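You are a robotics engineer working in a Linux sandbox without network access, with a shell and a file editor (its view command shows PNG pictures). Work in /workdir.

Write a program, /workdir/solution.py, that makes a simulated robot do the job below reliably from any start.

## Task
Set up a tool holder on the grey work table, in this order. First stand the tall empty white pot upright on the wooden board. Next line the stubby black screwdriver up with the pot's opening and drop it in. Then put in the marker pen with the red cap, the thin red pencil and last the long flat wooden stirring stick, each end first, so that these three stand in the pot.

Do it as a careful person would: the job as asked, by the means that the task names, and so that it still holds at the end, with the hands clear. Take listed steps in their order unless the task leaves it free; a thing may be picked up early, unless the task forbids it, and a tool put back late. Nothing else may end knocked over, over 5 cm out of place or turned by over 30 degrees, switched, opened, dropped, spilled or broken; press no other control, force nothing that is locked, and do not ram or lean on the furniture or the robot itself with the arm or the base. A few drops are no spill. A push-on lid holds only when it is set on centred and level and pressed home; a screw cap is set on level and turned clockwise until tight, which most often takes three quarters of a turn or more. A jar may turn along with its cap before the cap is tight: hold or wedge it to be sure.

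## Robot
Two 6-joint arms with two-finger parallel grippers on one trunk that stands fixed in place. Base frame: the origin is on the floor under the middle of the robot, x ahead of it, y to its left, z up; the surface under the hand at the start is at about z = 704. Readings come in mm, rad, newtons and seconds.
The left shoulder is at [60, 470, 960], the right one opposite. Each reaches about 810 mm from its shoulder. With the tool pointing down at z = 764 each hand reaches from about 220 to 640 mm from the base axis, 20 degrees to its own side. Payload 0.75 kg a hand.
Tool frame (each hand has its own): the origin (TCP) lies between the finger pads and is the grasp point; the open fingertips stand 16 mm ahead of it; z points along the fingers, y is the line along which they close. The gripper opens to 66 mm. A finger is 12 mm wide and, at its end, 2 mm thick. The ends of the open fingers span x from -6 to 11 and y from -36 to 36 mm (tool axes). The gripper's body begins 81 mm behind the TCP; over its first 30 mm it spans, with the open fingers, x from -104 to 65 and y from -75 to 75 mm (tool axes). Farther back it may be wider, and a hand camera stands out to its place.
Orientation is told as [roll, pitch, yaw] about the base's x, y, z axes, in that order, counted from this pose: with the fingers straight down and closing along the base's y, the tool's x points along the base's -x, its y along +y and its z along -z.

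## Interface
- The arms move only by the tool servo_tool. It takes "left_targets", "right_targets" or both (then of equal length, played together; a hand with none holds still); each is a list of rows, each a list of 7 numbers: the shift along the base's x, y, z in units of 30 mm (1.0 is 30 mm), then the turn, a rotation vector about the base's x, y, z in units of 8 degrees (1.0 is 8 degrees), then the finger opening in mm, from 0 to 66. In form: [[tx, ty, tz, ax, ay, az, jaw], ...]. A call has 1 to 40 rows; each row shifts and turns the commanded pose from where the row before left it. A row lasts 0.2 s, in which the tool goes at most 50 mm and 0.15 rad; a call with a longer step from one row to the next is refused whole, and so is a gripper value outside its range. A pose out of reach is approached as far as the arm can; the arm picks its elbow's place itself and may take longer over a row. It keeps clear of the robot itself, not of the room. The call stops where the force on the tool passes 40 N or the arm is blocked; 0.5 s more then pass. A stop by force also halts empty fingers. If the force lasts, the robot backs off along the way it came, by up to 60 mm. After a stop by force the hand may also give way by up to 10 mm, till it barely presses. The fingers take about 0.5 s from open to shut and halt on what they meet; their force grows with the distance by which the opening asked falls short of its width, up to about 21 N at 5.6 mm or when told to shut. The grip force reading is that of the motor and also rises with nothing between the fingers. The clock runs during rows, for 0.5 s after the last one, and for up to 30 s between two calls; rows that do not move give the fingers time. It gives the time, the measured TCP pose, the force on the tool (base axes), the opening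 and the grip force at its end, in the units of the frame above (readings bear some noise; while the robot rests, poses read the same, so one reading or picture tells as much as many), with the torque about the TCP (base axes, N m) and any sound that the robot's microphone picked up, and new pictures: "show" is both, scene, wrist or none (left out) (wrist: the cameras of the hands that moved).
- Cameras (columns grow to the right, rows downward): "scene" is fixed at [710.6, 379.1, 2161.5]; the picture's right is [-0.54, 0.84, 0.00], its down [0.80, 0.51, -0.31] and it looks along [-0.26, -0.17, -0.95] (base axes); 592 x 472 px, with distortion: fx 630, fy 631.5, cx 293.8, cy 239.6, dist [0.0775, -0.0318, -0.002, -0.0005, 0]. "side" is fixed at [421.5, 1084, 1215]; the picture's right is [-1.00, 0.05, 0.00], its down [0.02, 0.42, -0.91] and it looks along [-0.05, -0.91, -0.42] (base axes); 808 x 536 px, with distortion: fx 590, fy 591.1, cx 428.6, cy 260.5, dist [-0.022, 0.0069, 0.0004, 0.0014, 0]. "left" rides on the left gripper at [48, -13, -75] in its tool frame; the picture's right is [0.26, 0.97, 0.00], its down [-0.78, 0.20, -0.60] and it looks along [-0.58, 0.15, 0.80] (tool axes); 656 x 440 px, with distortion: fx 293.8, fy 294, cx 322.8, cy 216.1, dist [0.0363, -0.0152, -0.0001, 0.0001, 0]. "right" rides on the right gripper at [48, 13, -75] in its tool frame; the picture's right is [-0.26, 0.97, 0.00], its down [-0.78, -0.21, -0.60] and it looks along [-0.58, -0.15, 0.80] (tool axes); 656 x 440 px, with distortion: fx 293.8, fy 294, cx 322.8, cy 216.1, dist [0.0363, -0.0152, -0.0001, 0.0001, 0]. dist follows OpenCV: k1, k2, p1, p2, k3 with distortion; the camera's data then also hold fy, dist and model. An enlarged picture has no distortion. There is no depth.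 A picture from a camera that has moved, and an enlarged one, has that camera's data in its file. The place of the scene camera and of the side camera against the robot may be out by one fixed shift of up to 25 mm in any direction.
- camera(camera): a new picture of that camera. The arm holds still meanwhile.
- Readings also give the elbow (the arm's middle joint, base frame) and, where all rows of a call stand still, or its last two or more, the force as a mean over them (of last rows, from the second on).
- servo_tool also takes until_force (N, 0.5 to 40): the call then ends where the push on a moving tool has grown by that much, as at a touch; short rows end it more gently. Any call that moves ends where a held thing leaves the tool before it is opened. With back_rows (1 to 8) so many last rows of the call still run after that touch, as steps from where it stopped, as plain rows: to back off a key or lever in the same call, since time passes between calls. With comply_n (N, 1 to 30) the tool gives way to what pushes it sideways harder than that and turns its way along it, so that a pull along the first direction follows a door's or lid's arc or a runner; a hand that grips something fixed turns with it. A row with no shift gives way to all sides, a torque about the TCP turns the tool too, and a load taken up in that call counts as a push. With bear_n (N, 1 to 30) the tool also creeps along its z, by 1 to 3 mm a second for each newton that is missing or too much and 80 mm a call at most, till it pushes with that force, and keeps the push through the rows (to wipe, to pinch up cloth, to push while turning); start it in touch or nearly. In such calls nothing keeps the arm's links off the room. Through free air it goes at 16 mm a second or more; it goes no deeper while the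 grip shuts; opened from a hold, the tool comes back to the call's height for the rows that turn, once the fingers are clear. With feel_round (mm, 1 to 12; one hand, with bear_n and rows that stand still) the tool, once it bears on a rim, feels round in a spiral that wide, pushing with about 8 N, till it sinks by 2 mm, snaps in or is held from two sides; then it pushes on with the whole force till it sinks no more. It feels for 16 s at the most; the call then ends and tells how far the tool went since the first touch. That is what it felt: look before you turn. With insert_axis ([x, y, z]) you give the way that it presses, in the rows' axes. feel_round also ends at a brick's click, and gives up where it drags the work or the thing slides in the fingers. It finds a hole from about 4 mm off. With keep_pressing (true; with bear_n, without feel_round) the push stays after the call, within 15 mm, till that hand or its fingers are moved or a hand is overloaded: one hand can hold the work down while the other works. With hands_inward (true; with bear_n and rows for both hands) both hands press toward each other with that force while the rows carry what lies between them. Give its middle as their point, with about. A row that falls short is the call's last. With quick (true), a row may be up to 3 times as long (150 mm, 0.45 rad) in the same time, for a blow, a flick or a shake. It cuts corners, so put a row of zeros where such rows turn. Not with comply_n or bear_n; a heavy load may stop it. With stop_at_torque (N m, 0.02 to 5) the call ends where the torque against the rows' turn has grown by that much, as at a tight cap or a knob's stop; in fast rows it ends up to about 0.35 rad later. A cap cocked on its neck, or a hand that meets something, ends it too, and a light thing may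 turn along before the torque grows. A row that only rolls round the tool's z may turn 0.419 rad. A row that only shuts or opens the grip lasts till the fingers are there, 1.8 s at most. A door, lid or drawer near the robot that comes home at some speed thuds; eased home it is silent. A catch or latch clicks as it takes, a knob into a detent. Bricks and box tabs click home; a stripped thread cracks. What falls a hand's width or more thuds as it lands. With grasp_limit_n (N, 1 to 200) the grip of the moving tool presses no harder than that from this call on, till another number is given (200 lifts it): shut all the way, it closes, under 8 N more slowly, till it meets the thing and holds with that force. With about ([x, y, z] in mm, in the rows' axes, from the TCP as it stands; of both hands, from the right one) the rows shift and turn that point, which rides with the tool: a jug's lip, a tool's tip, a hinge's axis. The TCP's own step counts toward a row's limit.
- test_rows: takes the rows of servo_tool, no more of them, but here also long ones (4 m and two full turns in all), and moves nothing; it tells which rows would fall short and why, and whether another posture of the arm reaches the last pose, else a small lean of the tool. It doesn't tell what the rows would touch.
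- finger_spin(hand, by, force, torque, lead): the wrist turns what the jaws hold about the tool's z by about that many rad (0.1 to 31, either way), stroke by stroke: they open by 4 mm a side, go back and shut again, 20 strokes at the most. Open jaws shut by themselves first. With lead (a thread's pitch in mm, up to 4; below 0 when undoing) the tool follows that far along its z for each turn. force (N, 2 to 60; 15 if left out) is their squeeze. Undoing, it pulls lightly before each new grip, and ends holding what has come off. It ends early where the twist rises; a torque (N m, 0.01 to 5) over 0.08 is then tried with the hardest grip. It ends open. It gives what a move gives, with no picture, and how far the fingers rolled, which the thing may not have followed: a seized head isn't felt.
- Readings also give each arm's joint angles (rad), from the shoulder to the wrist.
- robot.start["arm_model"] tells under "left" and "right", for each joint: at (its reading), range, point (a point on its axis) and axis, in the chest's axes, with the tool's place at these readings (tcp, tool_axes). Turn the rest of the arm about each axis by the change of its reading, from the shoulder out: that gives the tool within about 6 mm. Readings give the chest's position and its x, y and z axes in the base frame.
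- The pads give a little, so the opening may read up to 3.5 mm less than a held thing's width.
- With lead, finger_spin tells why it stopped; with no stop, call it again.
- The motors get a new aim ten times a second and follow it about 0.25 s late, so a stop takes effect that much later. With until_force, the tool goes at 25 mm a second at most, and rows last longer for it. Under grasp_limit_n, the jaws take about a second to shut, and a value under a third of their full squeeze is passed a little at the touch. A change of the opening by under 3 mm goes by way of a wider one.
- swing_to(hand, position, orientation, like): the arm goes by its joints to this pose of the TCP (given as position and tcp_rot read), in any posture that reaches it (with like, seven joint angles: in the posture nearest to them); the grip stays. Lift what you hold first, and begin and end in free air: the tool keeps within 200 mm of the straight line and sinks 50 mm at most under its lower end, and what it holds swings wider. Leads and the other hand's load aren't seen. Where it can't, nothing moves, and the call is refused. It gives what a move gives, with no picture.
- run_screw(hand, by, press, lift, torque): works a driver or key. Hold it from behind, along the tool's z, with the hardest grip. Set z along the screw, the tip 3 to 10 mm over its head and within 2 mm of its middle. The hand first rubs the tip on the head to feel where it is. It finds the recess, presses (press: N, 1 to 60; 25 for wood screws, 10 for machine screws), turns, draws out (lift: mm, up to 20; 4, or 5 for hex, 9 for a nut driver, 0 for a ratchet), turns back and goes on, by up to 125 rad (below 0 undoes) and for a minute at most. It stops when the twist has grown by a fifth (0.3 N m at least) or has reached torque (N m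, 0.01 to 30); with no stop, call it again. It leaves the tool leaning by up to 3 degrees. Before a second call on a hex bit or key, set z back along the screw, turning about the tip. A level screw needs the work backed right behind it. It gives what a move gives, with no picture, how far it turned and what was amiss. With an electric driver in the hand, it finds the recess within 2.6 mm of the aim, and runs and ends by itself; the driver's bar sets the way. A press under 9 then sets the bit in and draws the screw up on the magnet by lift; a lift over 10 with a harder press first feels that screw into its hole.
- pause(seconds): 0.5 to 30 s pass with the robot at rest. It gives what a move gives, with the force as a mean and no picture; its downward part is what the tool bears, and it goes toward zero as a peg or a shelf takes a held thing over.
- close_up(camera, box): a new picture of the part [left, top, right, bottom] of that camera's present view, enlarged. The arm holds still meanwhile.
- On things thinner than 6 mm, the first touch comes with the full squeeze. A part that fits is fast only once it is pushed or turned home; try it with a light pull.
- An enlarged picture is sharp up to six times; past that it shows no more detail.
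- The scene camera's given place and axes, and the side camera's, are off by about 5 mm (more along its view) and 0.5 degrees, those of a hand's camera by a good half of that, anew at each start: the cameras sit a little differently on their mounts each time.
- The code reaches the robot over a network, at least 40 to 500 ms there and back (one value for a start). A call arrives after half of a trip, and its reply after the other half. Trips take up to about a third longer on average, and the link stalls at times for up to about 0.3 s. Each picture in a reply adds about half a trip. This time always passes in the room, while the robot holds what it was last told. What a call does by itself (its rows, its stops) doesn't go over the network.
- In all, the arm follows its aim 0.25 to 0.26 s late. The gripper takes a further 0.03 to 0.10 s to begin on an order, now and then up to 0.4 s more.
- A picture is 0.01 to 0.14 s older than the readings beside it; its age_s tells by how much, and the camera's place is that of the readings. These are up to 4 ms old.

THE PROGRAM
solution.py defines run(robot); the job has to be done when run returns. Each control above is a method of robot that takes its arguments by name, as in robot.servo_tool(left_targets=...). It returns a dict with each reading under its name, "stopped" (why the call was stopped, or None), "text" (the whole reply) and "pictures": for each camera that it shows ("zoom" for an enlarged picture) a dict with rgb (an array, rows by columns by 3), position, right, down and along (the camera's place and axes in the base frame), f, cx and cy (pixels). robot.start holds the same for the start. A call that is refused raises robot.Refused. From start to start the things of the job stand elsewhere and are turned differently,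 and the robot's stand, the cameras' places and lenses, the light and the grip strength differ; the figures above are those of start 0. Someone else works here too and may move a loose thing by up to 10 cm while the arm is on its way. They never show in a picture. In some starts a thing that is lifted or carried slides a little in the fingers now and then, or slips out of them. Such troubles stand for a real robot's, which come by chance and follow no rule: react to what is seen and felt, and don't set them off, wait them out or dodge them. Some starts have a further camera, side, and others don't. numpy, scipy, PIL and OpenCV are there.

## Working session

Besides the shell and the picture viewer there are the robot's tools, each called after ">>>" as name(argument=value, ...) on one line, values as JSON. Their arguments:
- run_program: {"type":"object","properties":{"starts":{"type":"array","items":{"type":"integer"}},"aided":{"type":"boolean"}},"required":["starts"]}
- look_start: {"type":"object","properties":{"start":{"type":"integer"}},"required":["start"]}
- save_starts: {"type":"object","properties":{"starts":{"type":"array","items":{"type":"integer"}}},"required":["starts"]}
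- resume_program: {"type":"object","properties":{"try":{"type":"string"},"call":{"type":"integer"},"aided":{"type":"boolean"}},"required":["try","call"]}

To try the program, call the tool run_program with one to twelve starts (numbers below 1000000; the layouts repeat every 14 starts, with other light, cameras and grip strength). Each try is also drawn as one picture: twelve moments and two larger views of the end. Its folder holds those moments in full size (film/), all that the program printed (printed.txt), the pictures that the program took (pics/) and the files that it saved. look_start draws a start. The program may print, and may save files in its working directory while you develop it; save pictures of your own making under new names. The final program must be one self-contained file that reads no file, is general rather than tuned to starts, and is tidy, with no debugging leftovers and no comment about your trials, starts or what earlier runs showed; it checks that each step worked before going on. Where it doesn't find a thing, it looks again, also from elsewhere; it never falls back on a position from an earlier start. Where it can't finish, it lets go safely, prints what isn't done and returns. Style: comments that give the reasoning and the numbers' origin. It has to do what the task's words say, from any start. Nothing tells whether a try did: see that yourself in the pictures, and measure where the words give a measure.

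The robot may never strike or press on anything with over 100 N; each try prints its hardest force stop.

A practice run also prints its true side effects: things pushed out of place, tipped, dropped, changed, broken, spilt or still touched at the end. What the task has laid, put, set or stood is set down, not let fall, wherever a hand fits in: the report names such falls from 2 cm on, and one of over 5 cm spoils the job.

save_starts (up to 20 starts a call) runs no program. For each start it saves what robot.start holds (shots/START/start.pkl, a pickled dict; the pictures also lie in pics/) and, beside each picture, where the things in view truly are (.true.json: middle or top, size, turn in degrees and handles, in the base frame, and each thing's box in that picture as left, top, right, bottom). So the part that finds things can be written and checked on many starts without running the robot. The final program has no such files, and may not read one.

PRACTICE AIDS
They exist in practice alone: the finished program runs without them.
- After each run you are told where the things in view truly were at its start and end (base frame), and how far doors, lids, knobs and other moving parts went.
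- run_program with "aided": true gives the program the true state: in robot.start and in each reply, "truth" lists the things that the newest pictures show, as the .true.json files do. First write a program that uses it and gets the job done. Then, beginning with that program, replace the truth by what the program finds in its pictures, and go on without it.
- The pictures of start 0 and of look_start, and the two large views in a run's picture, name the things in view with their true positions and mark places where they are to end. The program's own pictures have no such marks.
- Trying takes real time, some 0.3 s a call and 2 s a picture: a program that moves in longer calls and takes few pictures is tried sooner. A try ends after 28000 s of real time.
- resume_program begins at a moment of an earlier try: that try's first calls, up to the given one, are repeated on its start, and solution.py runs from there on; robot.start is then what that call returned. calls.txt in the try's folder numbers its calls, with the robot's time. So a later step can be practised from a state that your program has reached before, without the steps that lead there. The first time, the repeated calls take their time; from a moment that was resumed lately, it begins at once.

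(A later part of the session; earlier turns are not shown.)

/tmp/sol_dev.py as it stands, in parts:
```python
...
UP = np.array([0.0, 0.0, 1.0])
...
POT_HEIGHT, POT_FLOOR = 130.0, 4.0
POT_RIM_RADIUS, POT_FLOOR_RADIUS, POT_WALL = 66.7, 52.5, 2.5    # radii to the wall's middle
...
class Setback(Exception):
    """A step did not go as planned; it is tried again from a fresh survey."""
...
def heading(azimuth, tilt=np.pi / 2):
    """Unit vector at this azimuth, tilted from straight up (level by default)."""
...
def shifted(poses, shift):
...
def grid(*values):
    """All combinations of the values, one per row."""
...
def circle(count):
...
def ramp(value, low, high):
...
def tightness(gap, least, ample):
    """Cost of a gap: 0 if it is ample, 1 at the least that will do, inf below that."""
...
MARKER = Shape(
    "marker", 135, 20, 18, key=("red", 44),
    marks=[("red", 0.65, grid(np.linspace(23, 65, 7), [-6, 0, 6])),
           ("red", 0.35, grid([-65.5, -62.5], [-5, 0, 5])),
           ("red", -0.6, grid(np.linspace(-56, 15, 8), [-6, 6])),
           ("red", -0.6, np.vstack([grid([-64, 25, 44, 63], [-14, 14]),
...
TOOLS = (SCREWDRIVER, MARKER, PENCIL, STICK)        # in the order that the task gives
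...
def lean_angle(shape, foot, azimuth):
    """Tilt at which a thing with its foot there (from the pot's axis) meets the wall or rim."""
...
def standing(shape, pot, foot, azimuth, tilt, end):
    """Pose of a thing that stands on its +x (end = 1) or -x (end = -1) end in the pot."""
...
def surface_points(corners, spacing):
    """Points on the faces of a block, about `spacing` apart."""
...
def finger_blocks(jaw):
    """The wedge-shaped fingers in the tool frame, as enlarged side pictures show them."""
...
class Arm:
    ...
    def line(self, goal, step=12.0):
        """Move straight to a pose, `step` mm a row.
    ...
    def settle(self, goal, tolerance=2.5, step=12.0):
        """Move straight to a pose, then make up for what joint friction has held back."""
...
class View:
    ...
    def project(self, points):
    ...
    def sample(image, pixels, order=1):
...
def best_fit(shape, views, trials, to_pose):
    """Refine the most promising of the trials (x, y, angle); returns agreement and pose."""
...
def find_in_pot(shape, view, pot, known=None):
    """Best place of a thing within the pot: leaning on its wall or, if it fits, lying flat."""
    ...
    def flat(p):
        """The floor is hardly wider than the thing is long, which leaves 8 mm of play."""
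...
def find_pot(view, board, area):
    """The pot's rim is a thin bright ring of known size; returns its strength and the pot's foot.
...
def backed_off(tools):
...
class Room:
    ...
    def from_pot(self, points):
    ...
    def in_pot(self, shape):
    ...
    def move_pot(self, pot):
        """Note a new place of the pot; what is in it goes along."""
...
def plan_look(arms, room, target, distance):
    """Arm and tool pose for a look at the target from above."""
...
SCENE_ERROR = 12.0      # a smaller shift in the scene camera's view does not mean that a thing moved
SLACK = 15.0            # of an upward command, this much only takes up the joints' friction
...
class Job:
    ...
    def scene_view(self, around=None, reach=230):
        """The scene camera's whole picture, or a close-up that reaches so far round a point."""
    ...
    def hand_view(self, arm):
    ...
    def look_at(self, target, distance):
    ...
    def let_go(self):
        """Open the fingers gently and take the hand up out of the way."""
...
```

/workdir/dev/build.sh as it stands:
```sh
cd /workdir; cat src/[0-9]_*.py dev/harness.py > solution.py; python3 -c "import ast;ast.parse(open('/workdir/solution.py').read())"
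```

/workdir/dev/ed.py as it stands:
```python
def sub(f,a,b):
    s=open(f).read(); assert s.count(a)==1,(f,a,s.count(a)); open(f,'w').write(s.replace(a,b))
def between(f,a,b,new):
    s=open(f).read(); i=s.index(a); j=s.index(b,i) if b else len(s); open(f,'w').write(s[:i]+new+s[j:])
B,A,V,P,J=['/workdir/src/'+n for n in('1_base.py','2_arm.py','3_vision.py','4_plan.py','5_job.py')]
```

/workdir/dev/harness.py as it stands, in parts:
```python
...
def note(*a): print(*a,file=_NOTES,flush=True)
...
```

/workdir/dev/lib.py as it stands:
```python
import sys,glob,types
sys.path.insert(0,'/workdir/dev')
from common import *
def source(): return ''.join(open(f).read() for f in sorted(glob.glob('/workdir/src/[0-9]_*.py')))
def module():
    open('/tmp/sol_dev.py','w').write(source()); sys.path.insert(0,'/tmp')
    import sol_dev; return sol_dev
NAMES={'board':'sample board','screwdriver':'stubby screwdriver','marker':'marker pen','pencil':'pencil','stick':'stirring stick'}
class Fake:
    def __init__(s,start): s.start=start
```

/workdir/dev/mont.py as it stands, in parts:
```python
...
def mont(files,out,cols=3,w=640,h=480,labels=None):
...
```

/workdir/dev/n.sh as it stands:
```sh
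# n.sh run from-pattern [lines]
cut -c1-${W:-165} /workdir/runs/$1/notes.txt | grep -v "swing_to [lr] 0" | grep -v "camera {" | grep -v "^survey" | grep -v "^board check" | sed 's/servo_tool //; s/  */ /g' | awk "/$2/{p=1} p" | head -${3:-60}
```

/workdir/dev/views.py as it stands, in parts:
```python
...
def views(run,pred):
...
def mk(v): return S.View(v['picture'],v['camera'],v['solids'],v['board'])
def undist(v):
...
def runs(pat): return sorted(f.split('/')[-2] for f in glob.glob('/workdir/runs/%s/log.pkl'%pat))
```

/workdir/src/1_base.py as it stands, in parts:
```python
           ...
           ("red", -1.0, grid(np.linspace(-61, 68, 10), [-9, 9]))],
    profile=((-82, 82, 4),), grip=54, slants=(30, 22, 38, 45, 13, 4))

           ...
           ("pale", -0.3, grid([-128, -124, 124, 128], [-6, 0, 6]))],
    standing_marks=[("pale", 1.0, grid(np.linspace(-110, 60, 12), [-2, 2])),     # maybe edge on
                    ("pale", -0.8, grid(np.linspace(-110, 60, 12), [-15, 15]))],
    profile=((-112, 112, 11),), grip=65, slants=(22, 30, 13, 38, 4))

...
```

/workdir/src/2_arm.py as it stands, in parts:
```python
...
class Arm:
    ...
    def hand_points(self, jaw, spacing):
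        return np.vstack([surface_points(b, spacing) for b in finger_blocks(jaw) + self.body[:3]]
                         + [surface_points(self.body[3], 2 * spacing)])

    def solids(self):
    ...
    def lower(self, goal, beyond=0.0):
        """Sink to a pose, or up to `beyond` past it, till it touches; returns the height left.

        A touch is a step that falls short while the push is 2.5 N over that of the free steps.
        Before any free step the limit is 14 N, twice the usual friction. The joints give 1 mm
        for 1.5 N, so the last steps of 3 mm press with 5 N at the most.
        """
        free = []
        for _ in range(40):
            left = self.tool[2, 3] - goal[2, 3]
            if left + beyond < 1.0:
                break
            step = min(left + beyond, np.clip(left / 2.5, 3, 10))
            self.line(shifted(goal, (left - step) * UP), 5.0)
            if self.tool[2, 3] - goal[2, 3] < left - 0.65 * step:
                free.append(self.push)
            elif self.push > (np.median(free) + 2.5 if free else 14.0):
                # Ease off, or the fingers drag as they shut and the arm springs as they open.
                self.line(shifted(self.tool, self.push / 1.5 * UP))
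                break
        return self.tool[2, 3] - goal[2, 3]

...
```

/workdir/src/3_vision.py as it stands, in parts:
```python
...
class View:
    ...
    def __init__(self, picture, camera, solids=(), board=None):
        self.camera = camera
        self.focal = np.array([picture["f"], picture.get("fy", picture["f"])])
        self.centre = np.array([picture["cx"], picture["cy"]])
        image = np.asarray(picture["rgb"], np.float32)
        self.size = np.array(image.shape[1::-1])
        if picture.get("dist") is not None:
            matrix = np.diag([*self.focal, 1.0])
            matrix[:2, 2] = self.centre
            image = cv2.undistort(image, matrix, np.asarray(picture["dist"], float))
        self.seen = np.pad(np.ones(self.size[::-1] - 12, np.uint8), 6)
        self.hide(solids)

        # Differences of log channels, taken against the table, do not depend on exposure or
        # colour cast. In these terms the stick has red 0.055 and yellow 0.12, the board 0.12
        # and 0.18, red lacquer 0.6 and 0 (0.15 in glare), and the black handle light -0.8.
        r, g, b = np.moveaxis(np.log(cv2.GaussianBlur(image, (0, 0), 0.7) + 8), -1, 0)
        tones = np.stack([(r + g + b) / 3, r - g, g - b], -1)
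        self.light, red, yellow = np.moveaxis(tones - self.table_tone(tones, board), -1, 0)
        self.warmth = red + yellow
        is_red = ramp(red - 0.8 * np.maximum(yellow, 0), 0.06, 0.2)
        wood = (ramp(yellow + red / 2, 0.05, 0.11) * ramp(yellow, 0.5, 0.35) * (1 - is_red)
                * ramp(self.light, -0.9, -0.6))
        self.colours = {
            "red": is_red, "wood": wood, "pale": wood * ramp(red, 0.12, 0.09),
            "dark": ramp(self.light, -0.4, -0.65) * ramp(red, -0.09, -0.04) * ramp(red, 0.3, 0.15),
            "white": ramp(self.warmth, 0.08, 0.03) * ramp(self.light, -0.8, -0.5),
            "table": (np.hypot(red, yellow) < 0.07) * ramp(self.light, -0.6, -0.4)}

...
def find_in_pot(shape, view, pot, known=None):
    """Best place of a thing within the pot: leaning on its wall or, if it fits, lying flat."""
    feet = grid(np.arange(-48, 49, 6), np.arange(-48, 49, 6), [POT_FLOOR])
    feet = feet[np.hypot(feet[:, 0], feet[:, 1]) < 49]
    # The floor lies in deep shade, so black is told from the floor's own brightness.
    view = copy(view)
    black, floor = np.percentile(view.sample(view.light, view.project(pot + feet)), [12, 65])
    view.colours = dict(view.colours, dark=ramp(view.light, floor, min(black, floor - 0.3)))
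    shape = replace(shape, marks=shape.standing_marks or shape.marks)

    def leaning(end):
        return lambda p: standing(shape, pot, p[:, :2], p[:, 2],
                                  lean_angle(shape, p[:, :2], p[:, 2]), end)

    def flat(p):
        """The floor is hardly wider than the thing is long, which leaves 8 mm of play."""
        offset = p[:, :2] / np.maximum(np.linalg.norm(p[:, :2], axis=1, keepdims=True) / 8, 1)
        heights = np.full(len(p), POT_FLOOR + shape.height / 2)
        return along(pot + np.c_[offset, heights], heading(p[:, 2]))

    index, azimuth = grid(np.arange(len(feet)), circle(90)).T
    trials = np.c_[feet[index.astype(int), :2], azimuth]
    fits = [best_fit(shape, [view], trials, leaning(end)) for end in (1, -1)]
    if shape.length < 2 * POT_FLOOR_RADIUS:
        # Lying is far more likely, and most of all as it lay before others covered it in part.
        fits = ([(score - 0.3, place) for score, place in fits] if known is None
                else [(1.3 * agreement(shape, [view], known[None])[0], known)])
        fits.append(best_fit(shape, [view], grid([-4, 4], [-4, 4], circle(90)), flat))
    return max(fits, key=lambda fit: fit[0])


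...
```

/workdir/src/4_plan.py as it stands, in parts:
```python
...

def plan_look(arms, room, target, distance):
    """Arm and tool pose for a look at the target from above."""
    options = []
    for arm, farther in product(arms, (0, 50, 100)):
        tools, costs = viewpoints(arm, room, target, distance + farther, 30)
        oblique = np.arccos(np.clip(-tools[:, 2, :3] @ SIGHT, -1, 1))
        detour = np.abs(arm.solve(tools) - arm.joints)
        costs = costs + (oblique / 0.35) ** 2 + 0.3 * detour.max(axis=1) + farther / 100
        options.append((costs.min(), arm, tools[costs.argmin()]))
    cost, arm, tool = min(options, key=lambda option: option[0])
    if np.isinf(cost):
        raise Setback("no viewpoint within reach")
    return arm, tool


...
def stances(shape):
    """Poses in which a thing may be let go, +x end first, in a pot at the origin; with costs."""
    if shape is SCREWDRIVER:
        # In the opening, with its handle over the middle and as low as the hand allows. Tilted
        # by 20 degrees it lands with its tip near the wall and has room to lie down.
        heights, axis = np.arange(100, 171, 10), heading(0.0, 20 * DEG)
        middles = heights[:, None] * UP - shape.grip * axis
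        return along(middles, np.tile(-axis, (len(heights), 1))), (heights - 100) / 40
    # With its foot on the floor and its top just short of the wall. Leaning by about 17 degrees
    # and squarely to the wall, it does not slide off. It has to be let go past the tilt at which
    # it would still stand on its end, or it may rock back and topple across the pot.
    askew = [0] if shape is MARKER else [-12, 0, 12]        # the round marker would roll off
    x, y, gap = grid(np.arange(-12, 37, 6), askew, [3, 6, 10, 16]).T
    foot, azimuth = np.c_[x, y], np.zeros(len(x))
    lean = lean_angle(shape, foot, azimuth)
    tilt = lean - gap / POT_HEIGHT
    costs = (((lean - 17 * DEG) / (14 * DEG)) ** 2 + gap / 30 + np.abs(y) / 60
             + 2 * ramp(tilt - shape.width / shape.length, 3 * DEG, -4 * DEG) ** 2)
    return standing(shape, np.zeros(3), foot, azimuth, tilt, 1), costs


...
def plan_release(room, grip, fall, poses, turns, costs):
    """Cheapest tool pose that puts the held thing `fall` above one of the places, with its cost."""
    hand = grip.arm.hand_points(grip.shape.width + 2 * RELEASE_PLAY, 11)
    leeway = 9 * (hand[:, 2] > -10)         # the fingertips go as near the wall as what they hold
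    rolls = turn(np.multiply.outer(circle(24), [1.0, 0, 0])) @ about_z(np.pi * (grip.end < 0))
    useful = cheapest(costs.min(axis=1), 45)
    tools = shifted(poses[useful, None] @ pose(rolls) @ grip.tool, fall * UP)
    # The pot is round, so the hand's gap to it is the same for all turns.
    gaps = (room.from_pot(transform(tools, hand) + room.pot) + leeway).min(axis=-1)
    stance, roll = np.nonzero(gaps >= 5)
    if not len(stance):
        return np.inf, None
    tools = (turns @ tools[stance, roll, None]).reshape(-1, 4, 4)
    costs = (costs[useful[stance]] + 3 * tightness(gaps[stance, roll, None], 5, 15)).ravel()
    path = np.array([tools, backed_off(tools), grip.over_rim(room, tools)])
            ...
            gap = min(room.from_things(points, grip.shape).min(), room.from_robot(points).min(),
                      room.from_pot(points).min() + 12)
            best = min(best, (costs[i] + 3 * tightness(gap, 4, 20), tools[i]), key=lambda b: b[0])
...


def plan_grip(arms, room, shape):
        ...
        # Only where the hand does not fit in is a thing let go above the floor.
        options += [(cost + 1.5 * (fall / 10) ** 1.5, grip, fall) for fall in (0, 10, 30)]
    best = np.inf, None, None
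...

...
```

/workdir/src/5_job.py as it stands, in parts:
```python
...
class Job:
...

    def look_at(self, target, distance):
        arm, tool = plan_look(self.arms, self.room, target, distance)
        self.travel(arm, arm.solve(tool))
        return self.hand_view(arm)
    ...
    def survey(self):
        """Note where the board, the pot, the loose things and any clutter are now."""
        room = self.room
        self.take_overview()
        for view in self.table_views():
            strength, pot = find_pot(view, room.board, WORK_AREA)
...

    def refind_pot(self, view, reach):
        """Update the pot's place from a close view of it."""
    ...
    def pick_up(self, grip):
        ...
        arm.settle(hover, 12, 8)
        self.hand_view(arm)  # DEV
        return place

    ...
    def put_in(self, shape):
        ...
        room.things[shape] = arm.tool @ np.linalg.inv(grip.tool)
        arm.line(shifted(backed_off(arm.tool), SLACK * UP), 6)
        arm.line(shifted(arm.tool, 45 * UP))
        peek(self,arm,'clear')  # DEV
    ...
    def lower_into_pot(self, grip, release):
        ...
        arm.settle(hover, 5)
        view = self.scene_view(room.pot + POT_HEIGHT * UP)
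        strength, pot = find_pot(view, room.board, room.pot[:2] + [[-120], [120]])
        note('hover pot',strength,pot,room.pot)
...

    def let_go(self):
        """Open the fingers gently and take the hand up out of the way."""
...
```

View /tmp/m.png

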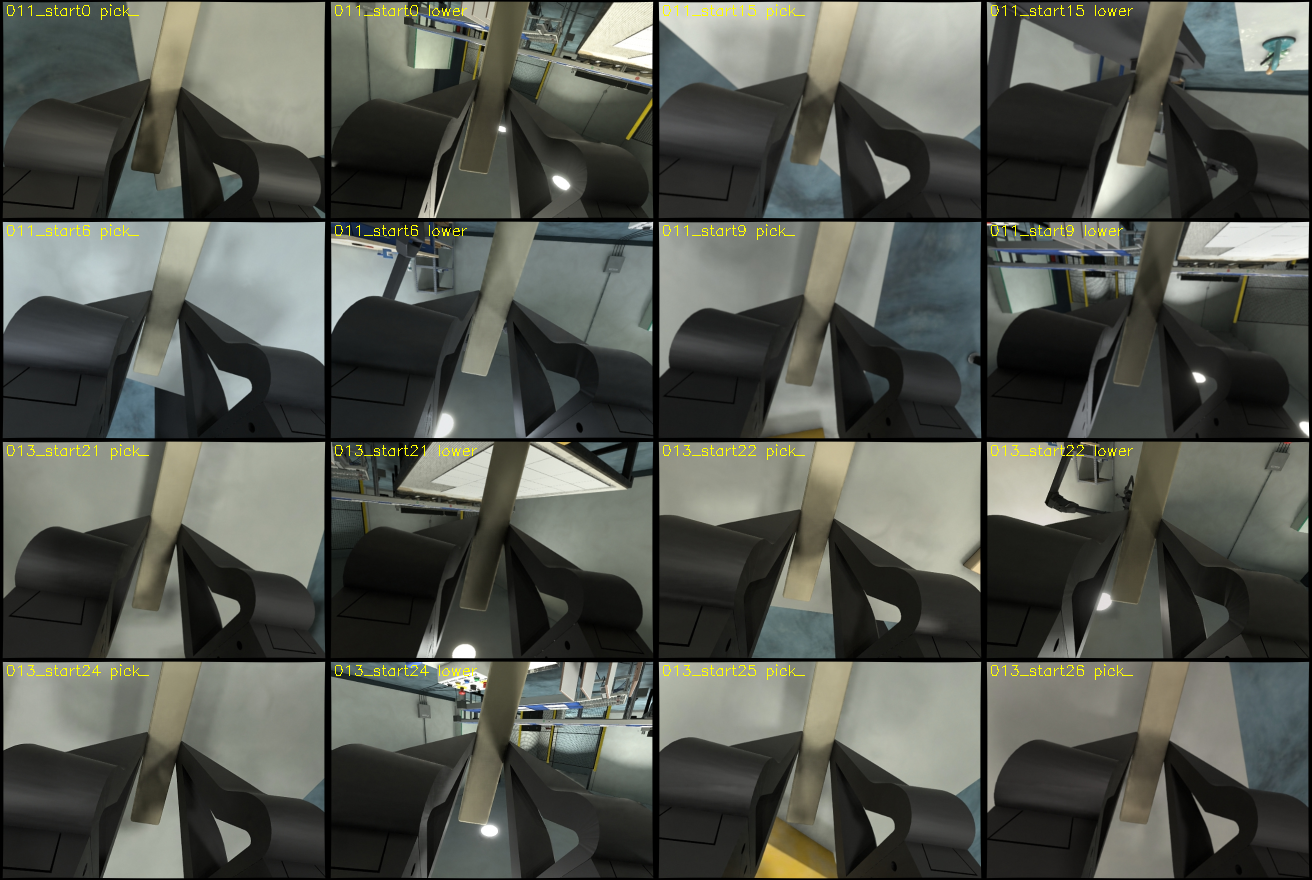

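```bash
cd /workdir; W=200 sh dev/n.sh 013_start21 "PLAN pencil" 52 | tail -24 | cut -c1-150; cat > /tmp/t.py <<'EOF'
import sys; sys.path.insert(0,'/workdir/dev')
from views import *
ims=[];L=[]
for v in views('013_start21',lambda v:v['stack'][0] in('peek',) or 'inspect' in v['stack']):
    if v['call']>270: ims.append(undist(v)); L.append(str(v['call'])+' '+v['stack'][0][:5])
for v in views('013_start25',lambda v:v['call'] in (321,)): ims.append(undist(v)); L.append('25 hover')
print(L)
mont(ims[:4]+ims[7:8]+ims[-1:],'/tmp/m.png',3,520,350,L[:4]+L[7:8]+L[-1:])
EOF
python3 /tmp/t.py; grep "in pot stick" runs/013*/notes.txt | cut -c1-120
```

```text
 #279 r 15 t323.6 [296. 101. 914.] [ 1.37 0.66 1.33 -1.01 0.78 1.6 ] F [-1. 4. 5.] P3.7 w 5.2 
 #280 r 3 t324.9 [299. 99. 895.] [ 1.37 0.7 1.31 -1.03 0.79 1.62] F [ -2. -12. 3.] P3.5 w 5.2 
 #281 r 1 t325.8 [301. 100. 898.] [ 1.37 0.71 1.29 -1.02 0.81 1.6 ] F [ -3. -19. 1.] P2.9 w 5.2 
 #282 r 3 t327.2 [300. 103. 891.] [ 1.37 0.72 1.29 -1.04 0.8 1.63] F [1. 4. 4.] P3.1 w 5.2 
 #283 r 3 t328.5 [298. 101. 884.] [ 1.37 0.73 1.31 -1.04 0.78 1.65] F [-0. 3. 5.] P3.9 w 5.2 
 #284 r 2 t329.7 [298. 101. 872.] [ 1.37 0.75 1.32 -1.07 0.77 1.68] F [ 0. -3. 3.] P3.0 w 5.2 
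 #285 r 1 t330.6 [299. 101. 867.] [ 1.37 0.76 1.32 -1.08 0.77 1.69] F [-0. -2. 5.] P4.0 w 5.2 
 #286 r 1 t331.4 [300. 101. 864.] [ 1.37 0.76 1.32 -1.09 0.77 1.71] F [-1. -1. 5.] P4.0 w 5.2 
 #287 r 1 t332.3 [300. 101. 861.] [ 1.38 0.77 1.32 -1.1 0.77 1.72] F [-0. -2. 5.] P4.4 w 5.2 
 #288 r 1 t333.1 [299. 102. 861.] [ 1.37 0.77 1.32 -1.1 0.76 1.72] F [-0. 1. 7.] P5.8 w 5.2 
 #289 r 1 t334.1 [301. 102. 861.] [ 1.37 0.77 1.32 -1.12 0.76 1.74] F [-1. 3. 6.] P5.1 w 5.2 
 #290 r 1 t334.9 [301. 102. 861.] [ 1.37 0.77 1.32 -1.12 0.76 1.74] F [0. 9. 8.] P6.2 w 5.2 
 #291 r 1 t335.9 [300. 101. 861.] [ 1.37 0.77 1.32 -1.1 0.77 1.71] F [-2. -6. 8.] P7.3 w 5.2 
 #292 r 1 t336.7 [300. 100. 860.] [ 1.37 0.77 1.32 -1.1 0.78 1.71] F [-2. -6. 6.] P5.1 w 5.2 
insert 0.4540236715414494 [ 0.77 -1. 0.45]
HELD pencil middle off (tool axes) [-0.7 2.04 2.77] tilt 97 expected 81 z [719.0, 891.0]
PEEK down pot [346 152 781] y101.0 t0 [716 846]; screw [337 158 734] y-103.0 t100 [707 761]; pen [384 141 787] y-16.0 t76 [719 855]; penci [303 128 80
 #294 r 4 t338.8 [301. 98. 857.] [ 1.37 0.77 1.32 -1.08 0.78 1.7 ] F [1. 7. 5.] P4.2 w 20.0 
PEEK open pot [345 152 781] y101.0 t0 [715 847]; screw [337 158 734] y-103.0 t100 [707 761]; pen [383 141 788] y-18.0 t76 [720 856]; penci [300 126 80
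 #296 r 8 t341.4 [277. 82. 868.] [ 1.41 0.7 1.4 -1.05 0.82 1.69] F [ 5. 18. -6.] P-6.2 w 20.1 
 #297 r 4 t342.9 [276. 80. 908.] [ 1.41 0.63 1.37 -0.97 0.88 1.57] F [-0. -0. -9.] P-7.7 w 20.1 
PEEK clear pot [336 158 781] y111.0 t0 [716 846]; screw [326 162 734] y-93.0 t100 [707 761]; pen [340 148 770] y-137.0 t136 [716 823]; penci [340 164 
 #299 r 2 t344.7 [277. 80. 910.] [ 1.41 0.63 1.36 -0.97 0.88 1.56] F [ 3. 1. -7.] P-6.4 w 66.1 
TRUE mixing pot [336.0, 158.0, 781.0] yaw 111.0 tilt 0 [716.0, 846.0]
['293 peek', '295 peek', '298 peek', '307 look_', '347 peek', '349 peek', '352 peek', '358 look_', '365 look_', '399 look_', '433 look_', '467 look_', '25 hover']
runs/013_start21/notes.txt:in pot stick 0.22765078605152667 [379.09 197.14 839.95] [0.08 0.   1.  ]
runs/013_start21/notes.txt:in pot stick 0.1502283178269863 [383.88 117.06 835.69] [-0.06 -0.29  0.95]
runs/013_start21/notes.txt:in pot stick 0.15572942793369293 [389.49 122.79 838.46] [-0.   -0.2   0.98]
runs/013_start21/notes.txt:in pot stick 0.15944216027855873 [386.69 119.17 838.8 ] [-0.02 -0.18  0.98]
runs/013_start21/notes.txt:in pot stick 0.21311884000897408 [384.04 115.24 835.22] [-0.07 -0.31  0.95]
runs/013_start22/notes.txt:in pot stick 0.9396486952900887 [495.8   82.19 835.27] [-0.05  0.31  0.95]
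runs/013_start24/notes.txt:in pot stick 0.9862311375327408 [ 325.88 -188.19  840.  ] [-0. -0.  1.]
runs/013_start26/notes.txt:in pot stick 0.49401896446943283 [ 417.18 -130.12  835.93] [-0.16 -0.24  0.96]
runs/013_start28/notes.txt:in pot stick 0.9949715961120091 [450.46 -25.77 840.02] [ 0.04  0.05 -1.  ]
```

View /tmp/m.png

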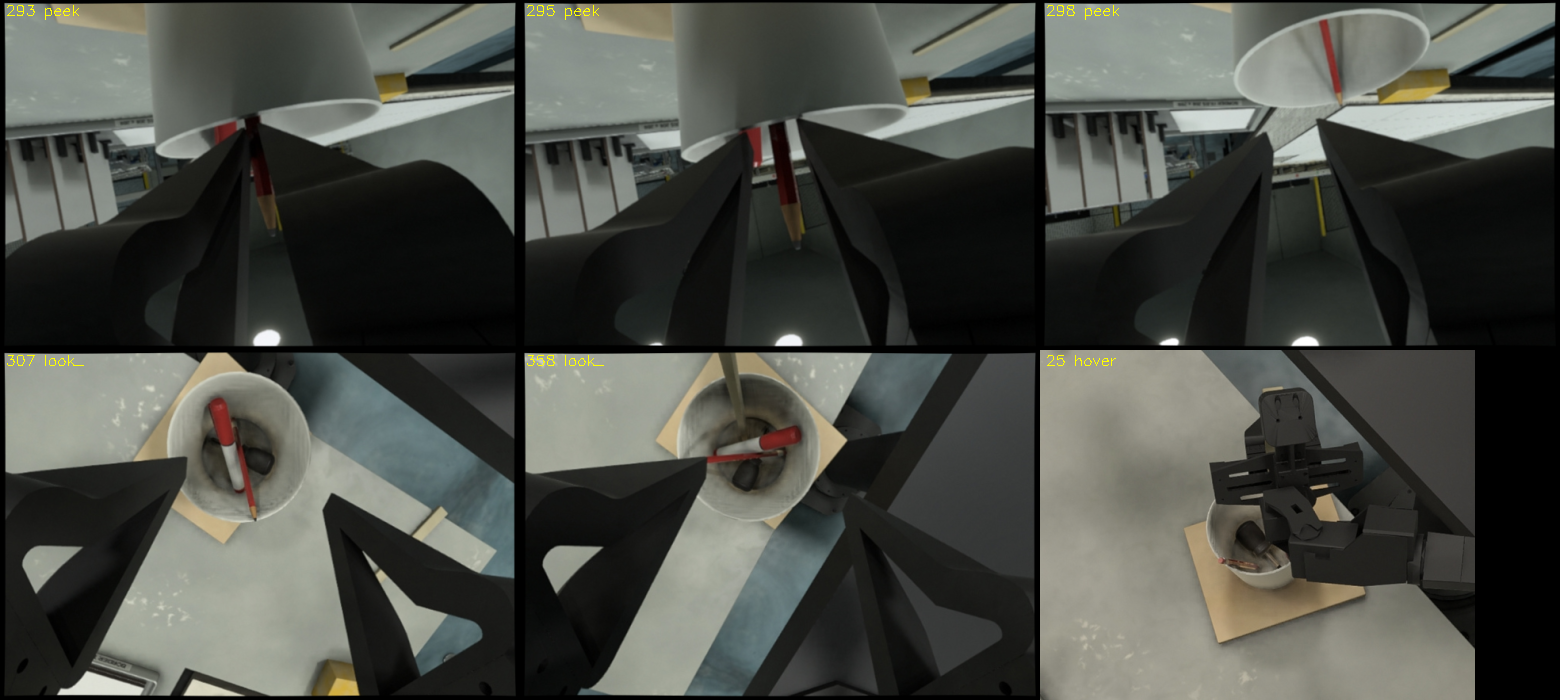

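```bash
cd /workdir; cat > /tmp/t.py <<'EOF'
import sys; sys.path.insert(0,'/workdir/dev')
from views import *
ims=[];L=[]
for r in runs('011*')+runs('013*'):
    n=0
    for v in views(r,lambda v:'inspect' in v['stack']):
        t=v['T'].get('stirring stick')
        if not t or t['centre'][2]<800 or 'mixing pot' not in v['T']: continue
        n+=1
        if n>2: continue
        view=mk(v); c=np.array(v['T']['mixing pot']['centre'],float)
        im=undist(v); ims.append(im[:300,130:530]); L.append(r)
        ims.append((np.dstack([view.colours['wood'],view.colours['pale'],view.colours['pale']])*255).astype(np.uint8)[:300,130:530].copy()); L.append('')
mont(ims,'/tmp/m.png',6,266,200,L)
EOF
python3 /tmp/t.py
```

```text
(no output)
```

View /tmp/m.png

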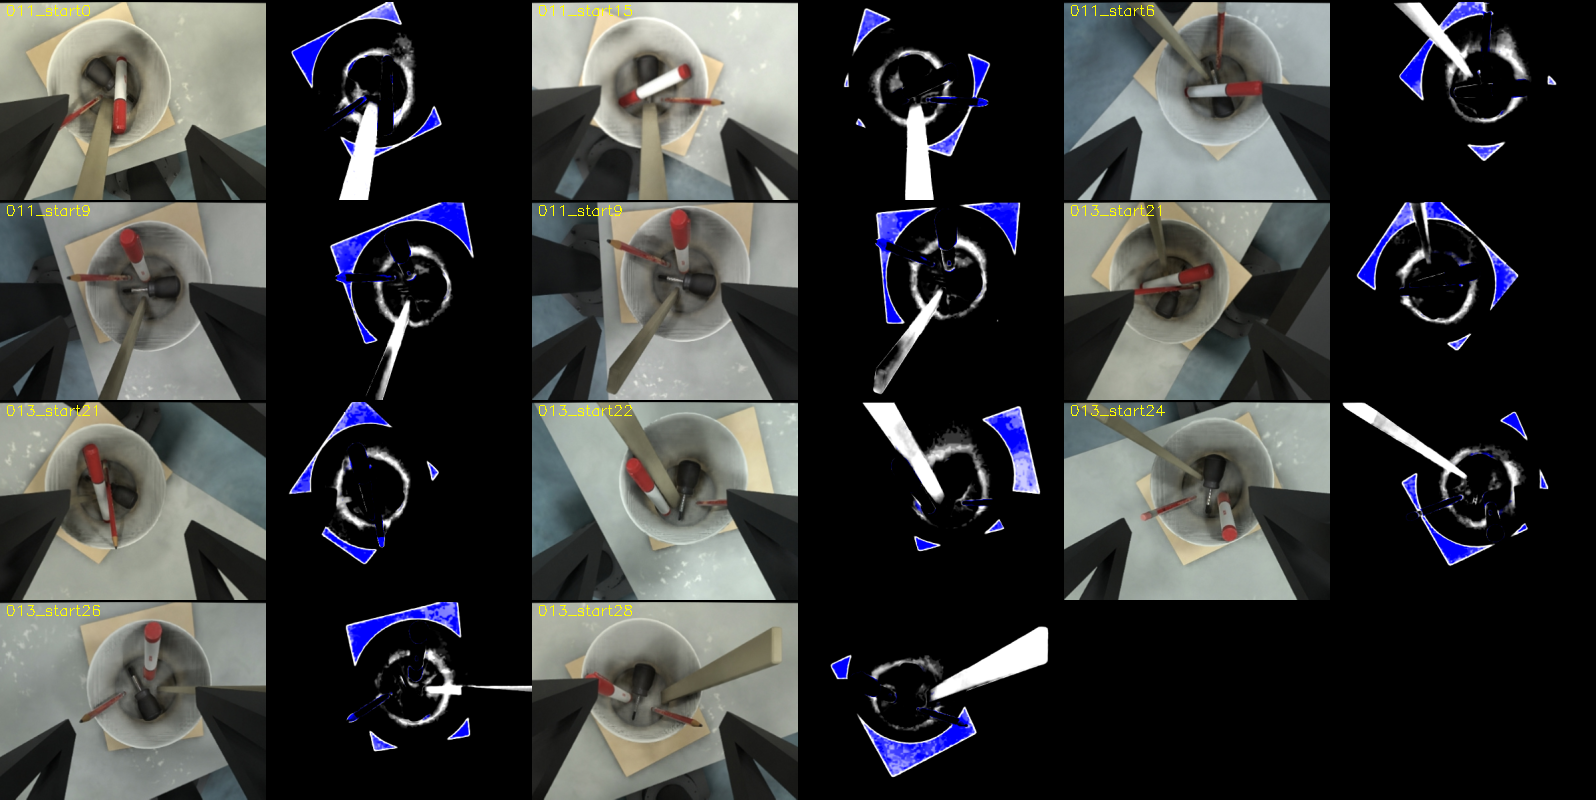

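```bash
cd /workdir; cp -r src bak/src_013; cat > /tmp/e.py <<'EOF'
import sys; sys.path.insert(0,'/workdir/dev')
from ed import *
# colours
between(V,"        wood = (ramp(yellow",'            "dark":','''        wood = (ramp(yellow + red / 2, 0.05, 0.11) * ramp(yellow, 0.5, 0.35) * (1 - is_red)
                * ramp(self.light, -1.6, -1.3))
        pale, lit = wood * ramp(red, 0.12, 0.09), ramp(self.light, -0.9, -0.6)
        self.colours = {
            "red": is_red, "wood": wood * lit, "pale": pale * lit, "pale in shade": pale,
''')
between(B,'    standing_marks=[("pale"','    profile=((-112','''    standing_marks=[("pale in shade", 1.0, grid(np.linspace(-110, 60, 12), [-2, 2])),   # edge on
                    ("pale in shade", -0.8, grid(np.linspace(-110, 60, 12), [-15, 15]))],
''')
sub(B,"profile=((-82, 82, 4),), grip=54","profile=((-82, 82, 4),), grip=62")
sub(V,'''    def leaning(end):
        return lambda p: standing(shape, pot, p[:, :2], p[:, 2],
                                  lean_angle(shape, p[:, :2], p[:, 2]), end)
''','''    def leaning(end, p):
        return standing(shape, pot, p[:, :2], p[:, 2], lean_angle(shape, p[:, :2], p[:, 2]), end)

    def upright(end, p):
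        return standing(shape, pot, p[:, :2], p[:, 2], np.zeros(len(p)), end)
''')
sub(V,'''    fits = [best_fit(shape, [view], trials, leaning(end)) for end in (1, -1)]
''','''    fits = [best_fit(shape, [view], starts, partial(stance, end))
            for stance, starts in ((leaning, trials), (upright, feet)) for end in (1, -1)]
''')
sub(V,"leaning on its wall or, if it fits, lying flat.","leaning, upright or, if it fits, lying flat.")
# finger tips sampled finely
sub(A,'''        return np.vstack([surface_points(b, spacing) for b in finger_blocks(jaw) + self.body[:3]]
                         + [surface_points(self.body[3], 2 * spacing)])
''','''        """Points on the hand; so dense along the fingertips' edges that no wall slips between."""
        fingers = finger_blocks(jaw)
        edges = [np.linspace(b[:4], b[4:], int(150 / spacing)).reshape(-1, 3) for b in fingers[::3]]
        return np.vstack([surface_points(b, spacing) for b in fingers + self.body[:3]]
                         + [surface_points(self.body[3], 2 * spacing)] + edges)
''')
between(P,"    leeway = 9 *","    rolls =",'''    # Only the short marker takes the fingertips into the pot, as near to the wall as itself.
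    leeway = 6 * (hand[:, 2] > -10) * (grip.shape is MARKER)
''')
sub(P,"np.nonzero(gaps >= 5)","np.nonzero(gaps >= 8)")
sub(P,"3 * tightness(gaps[stance, roll, None], 5, 15)","2 * tightness(gaps[stance, roll, None], 8, 14)")
sub(P,"room.from_pot(points).min() + 12)","room.from_pot(points[1:]).min() + 8)")
sub(P,"for fall in (0, 10, 30)]","for fall in (0, 6, 12, 30)]")
sub(P,"1.5 * (fall / 10) ** 1.5","1.2 * (fall / 10) ** 1.5")
sub(P,'''def plan_look(arms, room, target, distance):
    """Arm and tool pose for a look at the target from above."""
''','''def plan_look(arms, room, target, distance, unlike=None):
    """Arm and tool pose for a look at the target from above, if asked turned against a view."""
''')
sub(P,'''0.3 * detour.max(axis=1) + farther / 100
''','''0.3 * detour.max(axis=1) + farther / 100
        if unlike is not None:      # so that the fingers hide other parts
            costs += 3 * (tools[:, :3, 1] @ unlike.camera[:3, 0]) ** 2
''')
sub(P,"    tilt = lean - gap / POT_HEIGHT\n","    tilt = lean - (gap + (shape.width - shape.height) / 2) / POT_HEIGHT     # it may be edge on\n")
sub(P,"askew, [3, 6, 10, 16]","askew, [2, 5, 9, 14]")
sub(P,"+ gap / 30 + np.abs(y) / 60","+ np.abs(gap - 5) / 30 + np.abs(y) / 60")
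sub(J,'''    def look_at(self, target, distance):
        arm, tool = plan_look(self.arms, self.room, target, distance)
''','''    def look_at(self, target, distance, unlike=None):
        arm, tool = plan_look(self.arms, self.room, target, distance, unlike)
''')
between(J,'''        room = self.room
        view = self.look_at(room.pot + POT_HEIGHT * UP, 230)
        self.refind_pot(view, 120)''',"    def let_go(self):",'''        room, view = self.room, None
        room.things.pop(newest, None)
        for _ in range(2):
            view = self.look_at(room.pot + POT_HEIGHT * UP, 230, unlike=view)
            self.refind_pot(view, 120)
            for shape in TOOLS[:TOOLS.index(newest) + 1]:
                score, place = find_in_pot(shape, view, room.pot, room.things.get(shape))
                note('in pot',shape.name,score,place[:3,3],place[:3,0])
                if score > 0.38:
                    room.things[shape] = place
            if room.in_pot(newest):
                return True
        return False

''')
between(J,'''        view = self.scene_view(room.pot + POT_HEIGHT * UP)
''',"        self.hand_view(arm)  # DEV\n        arm.settle(shifted(hover, -20",'''        self.recheck_pot()
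''')
sub(J,'''    def refind_pot(self''','''    def recheck_pot(self):
        """See that the pot has not been moved, while a hand is over it and may hide most of it.

        A move counts only if the rim shows clearly elsewhere and is missing at the old place.
        """
        room = self.room
        view = self.scene_view(room.pot + POT_HEIGHT * UP)
        rim = room.pot + POT_HEIGHT * UP + POT_RIM_RADIUS * heading(circle(36))
        in_sight = view.sample(view.seen, view.project(rim), 0).mean()
        (here, _), (there, pot) = (find_pot(view, room.board, room.pot[:2] + [[-reach], [reach]])
                                   for reach in (SCENE_ERROR, 110))
        note('hover pot',in_sight,here,there,pot,room.pot)
        if in_sight > 0.2 and there > 0.6 and here < min(2 * in_sight, 1) * (there - 0.3):
            room.move_pot(pot)
            raise Setback("the pot is not where it was")

    def refind_pot(self''')
sub(J,'''        arm.line(shifted(backed_off(arm.tool), SLACK * UP), 6)
''','''        # Rising comes first, or the fingertips might hook the rim on their way back.
        arm.line(shifted(arm.tool, SLACK * UP), 6)
        arm.line(shifted(backed_off(arm.tool), SLACK / 2 * UP), 6)
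''')
between(A,"        free = []\n","        return self.tool[2, 3] - goal[2, 3]",'''        free, lead = [], 0.0
        for _ in range(40):
            left = self.tool[2, 3] - goal[2, 3]
            if left + beyond < 1.0:
                break
            step = min(left + beyond, np.clip(left / 2.5, 3, 10))
            self.line(shifted(goal, (left - step) * UP), 5.0)
            behind = self.tool[2, 3] - goal[2, 3] - (left - step)
            lead += behind
            if behind < 0.35 * step:
                free, lead = free + [self.push], 0.0
            elif self.push > (np.median(free) + 2.5 if free else 14.0):
                # Ease off, or the fingers drag as they shut and the arm springs as they open.
                self.line(shifted(self.tool, max(self.push / 1.5, min(lead, 14)) * UP))
                break
''')
EOF
python3 /tmp/e.py;  sh dev/build.sh; (python3 dev/tplan.py 0 1 2 3 4 5 6 > /tmp/a.txt & python3 dev/tplan.py 7 8 9 10 11 12 13 > /tmp/b.txt; wait); cat /tmp/a.txt /tmp/b.txt | grep -v "scr " | sed 's/\[[^]]*\] \[[^]]*\] tilt/tilt/; s/\[[^]]*\] \[[^]]*\] off/off/' | cut -c1-90
```

```text
0 pot left [458.  29. 716.] off 0 0.3s
   regrip? 4.9 4.1 [ 353. -187.] [-1.   -0.09] (array([ 385., -315.]), array([-1.,  0.]))
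   mar r c2.30 slant -31 cl 20 tilt 12 az 30 z 78 gap 5 foot 6 1.4s
   regrip? 2.6 0.8 [ 505. -195.] [-0.98 -0.17] (array([ 505., -195.]), array([-0.94,  0.34
   pen r c0.77 slant 30 cl 55 tilt 7 az 105 z 90 gap 14 foot 12 9.5s
   sti l c0.71 slant 13 cl 293 tilt 7 az -75 z 124 gap 24 foot 16 0.8s
1 pot left [389.  36. 716.] off 0 0.2s
   regrip? 7.3 2.1 [ 430. -120.] [1. 0.] (array([ 430., -184.]), array([ 0.5 , -0.87]))
   mar r c0.96 slant 38 cl 30 tilt 10 az 90 z 72 gap 8 foot 7 6.5s
   pen r c1.72 slant -45 cl 107 tilt 8 az -150 z 90 gap 14 foot 16 1.0s
   sti l c0.25 slant 22 cl 206 tilt 7 az 30 z 124 gap 44 foot 11 0.8s
2 pot left [381. 100. 716.] off 0 0.2s
   mar r c2.28 slant -38 cl 26 tilt 8 az 45 z 72 gap 12 foot 6 1.6s
   pen r c1.16 slant 22 cl 100 tilt 9 az -75 z 96 gap 13 foot 21 1.1s
   sti l c0.39 slant 22 cl 249 tilt 7 az 105 z 124 gap 38 foot 11 0.8s
3 pot left [415. -41. 716.] off 0 0.2s
   mar r c1.29 slant 45 cl 29 tilt 10 az 30 z 72 gap 8 foot 7 0.9s
   pen r c0.53 slant 30 cl 19 tilt 8 az -60 z 90 gap 15 foot 16 0.9s
   sti l c0.17 slant 22 cl 202 tilt 7 az -120 z 124 gap 21 foot 11 0.8s
4 pot left [381. -52. 716.] off 0 0.4s
   mar r c2.12 slant -45 cl 25 tilt 10 az 90 z 72 gap 8 foot 7 0.7s
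   pen r c0.47 slant 30 cl 258 tilt 8 az 180 z 90 gap 15 foot 16 0.9s
   sti l c0.81 slant 22 cl 280 tilt 7 az -90 z 124 gap 18 foot 8 1.0s
5 pot left [465.  92. 716.] off 0 0.2s
   mar l c1.68 slant -38 cl 13 tilt 10 az 30 z 72 gap 8 foot 7 1.2s
   pen r c1.27 slant 30 cl 45 tilt 12 az -105 z 95 gap 14 foot 14 1.7s
   sti l c0.11 slant 22 cl 253 tilt 7 az 90 z 124 gap 25 foot 11 0.8s
6 pot left [ 407. -137.  716.] off 0 0.3s
   regrip? 6.2 1.3 [ 555. -293.] [-0.95  0.31] (array([ 555., -293.]), array([-0.5 , -0.87
   mar r c1.05 slant 38 cl 79 tilt 10 az 150 z 72 gap 8 foot 7 6.4s
   pen r c1.41 slant -30 cl 18 tilt 9 az 15 z 90 gap 13 foot 20 0.8s
   sti l c0.89 slant 13 cl 110 tilt 7 az 60 z 124 gap 25 foot 13 0.8s
7 pot left [345. 134. 716.] off 0 0.3s
   mar l c1.68 slant -38 cl 12 tilt 10 az -165 z 72 gap 8 foot 7 0.7s
   pen r c1.00 slant 30 cl 192 tilt 5 az 105 z 90 gap 15 foot 19 1.3s
   sti l c0.14 slant 22 cl 210 tilt 7 az 45 z 124 gap 35 foot 11 0.8s
8 pot left [550.  37. 716.] off 0 0.2s
   regrip? 6.9 inf [ 458. -258.] [-1.    0.05] None
   mar r c6.91 slant 38 cl 11 tilt 10 az -165 z 102 gap 13 foot 19 8.8s
   pen r c1.80 slant 38 cl 52 tilt 5 az -105 z 90 gap 13 foot 12 2.4s
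   sti l c0.96 slant 13 cl 166 tilt 7 az 60 z 124 gap 20 foot 15 0.8s
9 pot left [442. -13. 716.] off 0 0.2s
   regrip? 4.7 1.2 [ 554. -194.] [ 0.48 -0.87] (array([ 554., -194.]), array([-0.17, -0.98
   mar r c1.02 slant 38 cl 76 tilt 10 az 15 z 72 gap 8 foot 7 5.4s
   pen r c0.52 slant 30 cl 24 tilt 9 az 90 z 90 gap 13 foot 12 0.9s
   sti l c0.23 slant 22 cl 227 tilt 7 az -90 z 124 gap 44 foot 16 0.8s
10 pot right [ 388. -146.  716.] off 0 0.4s
   mar r c1.69 slant 38 cl 18 tilt 10 az -60 z 72 gap 8 foot 7 1.0s
   pen r c0.79 slant 30 cl 28 tilt 9 az 90 z 90 gap 13 foot 18 0.9s
   sti l c0.69 slant 30 cl 164 tilt 7 az 45 z 124 gap 18 foot 13 1.1s
11 pot left [384. -40. 716.] off 0 0.2s
   mar r c1.07 slant 45 cl 79 tilt 10 az 90 z 72 gap 8 foot 7 0.8s
   pen r c0.52 slant 30 cl 235 tilt 8 az 180 z 90 gap 15 foot 16 0.8s
   sti l c0.94 slant 30 cl 84 tilt 7 az -90 z 124 gap 19 foot 8 1.1s
12 pot left [462. -81. 716.] off 0 0.2s
   regrip? 2.6 1.0 [ 332. -227.] [-1. -0.] (array([ 332., -227.]), array([-0.94,  0.34]))
   mar r c0.96 slant 38 cl 22 tilt 10 az 15 z 72 gap 8 foot 7 4.7s
   pen r c0.46 slant 30 cl 78 tilt 8 az -90 z 90 gap 13 foot 17 0.8s
   sti l c0.21 slant 22 cl 123 tilt 7 az 75 z 124 gap 41 foot 11 0.8s
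13 pot left [400.  47. 716.] off 0 0.2s
   mar r c1.16 slant 38 cl 12 tilt 10 az 30 z 72 gap 8 foot 7 1.0s
   pen r c0.76 slant 30 cl 157 tilt 5 az -75 z 90 gap 12 foot 19 0.9s
   sti l c0.45 slant 22 cl 301 tilt 7 az -135 z 124 gap 19 foot 11 0.8s
```

```bash
cd /workdir; python3 dev/tinpot.py '013*'
```

```text
013_start21 149  | 0.74   3  -1   2 y   7 | (-0.19)                | (-0.06)                | ( 0.46)                1.4s
013_start21 190  | 1.02   3  -1   2 y   7 | ( 0.00)                | ( 0.00)                | ( 0.25)                1.4s
013_start21 241  | 0.90   3  -1   2 y   7 | 0.98  -1   0   0 y  -7 | ( 0.39)                | ( 0.63)                1.3s
013_start21 307  | 0.64   3   0   2 y   8 | 0.88   0   2  -1 y  -2 | 0.71   8   7   5 y  -0 | ( 0.85)                1.3s
013_start21 358  | 0.72   2   0   2 y  11 | 0.61  -9  -3   8 y   7 | 0.77  23  16  20 y 146 | 0.83 -50  45   0 y  54 1.3s
013_start21 365  | 0.71   2   0   2 y  11 | 0.58 -11  -4   9 y   9 | 0.71  32  21  20 y 146 | 0.70 -53  42   0 y  54 1.3s
013_start21 399  | 0.81   2   0   2 y  11 | 0.58 -10  -3   9 y   9 | 0.74   7   5   5 y   1 | 0.62 -53  44   0 y  54 1.3s
013_start21 433  | 0.72   2   0   2 y  11 | 0.55  14  14   9 y-173 | 0.73  32  21  20 y 146 | 0.60 -53  40   0 y  54 1.3s
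013_start21 467  | 0.84   2   0   2 y  11 | 0.79   0   2   0 y  -2 | 0.74   6   6   4 y  -0 | 0.74 -53  42   0 y  54 1.3s
013_start22 150  | 0.65   2  -0   0 y   6 | ( 0.00)                | ( 0.00)                | ( 0.77)                1.3s
013_start22 206  | 0.77   2  -0   0 y  10 | 0.97   4   2   0 y   4 | ( 0.27)                | ( 0.60)                1.3s
013_start22 243  | 0.87   2  -0   0 y  10 | 0.96   4   3   0 y  -3 | ( 0.26)                | ( 0.74)                1.3s
013_start22 308  | 0.70   1  -1   0 y   7 | 0.94   4   3   0 y   3 | 0.83   0   1   0 y  -3 | ( 0.52)                1.3s
013_start22 366  | 0.71   1  -1   0 y   7 | 0.98   0  -2  -1 y   3 | 0.44  -1   0   0 y   1 | 0.98   5 -54  10 y  85 1.4s
013_start24 149  | 0.76  -1   0   0 y   2 | (-0.03)                | ( 0.00)                | ( 0.01)                1.3s
013_start24 200  | 0.90  -1   0   0 y   1 | 0.87  -4  -0  -0 y   4 | ( 0.77)                | ( 0.78)                1.3s
013_start24 253  | 0.96  -1   0   0 y   1 | 0.85  -4   0  -0 y   4 | 0.75   1 -11   2 y  26 | ( 0.75)                1.3s
013_start24 313  | 0.85  -1  -1   0 y   3 | 0.81  -3  -0  -0 y   5 | 0.78   0 -11   2 y  30 | 1.00  -6  -8  -0 y   1 1.3s
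013_start25 186  | 0.83  -1   2   0 y  -2 | ( 0.00)                | ( 0.00)                | ( 0.35)                1.3s
013_start25 240  | 1.06  -1   1   0 y  -2 | 0.70   5  -5   0 y-125 | ( 0.37)                | ( 0.82)                1.3s
013_start25 293  | 1.13  -1   1   0 y  -2 | 0.75   5  -4   0 y-126 | 0.82  10   1   3 y  -8 | ( 0.80)                1.3s
013_start26 159  | 0.68   2  -2   0 y  -0 | ( 0.02)                | ( 0.00)                | ( 0.10)                1.4s
013_start26 209  | 0.93   2  -1   0 y  -1 | 0.77  -2   0  -0 y   3 | ( 0.81)                | ( 0.45)                1.4s
013_start26 288  | 0.92   2  -1   0 y  -1 | 0.87  -3  -0  -0 y  -6 | 0.85   1   5   1 y   2 | ( 0.30)                1.3s
013_start26 348  | 0.83   2  -1   0 y  -2 | 0.84  -2   2  -0 y  -1 | 0.84   0   5   1 y   6 | 0.68  16  33   0 y -59 1.4s
013_start28 156  | 0.74   1   1  -0 y  -6 | ( 0.02)                | ( 0.00)                | ( 0.17)                1.4s
013_start28 213  | 0.80   0  -0  -0 y  -6 | 0.94  -5  -2   0 y  -2 | ( 0.38)                | ( 0.48)                1.4s
013_start28 270  | 0.78   1   1  -0 y  -6 | 0.94  -2  -1   0 y  -2 | 0.85  -6  -4   2 y  -3 | ( 0.71)                1.3s
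013_start28 324  | 0.83   1   1  -0 y  -7 | 0.67  -1  -2   0 y -10 | 0.81  -5  -8   2 y -29 | 0.99   1  -5   1 y -31 1.4s
```

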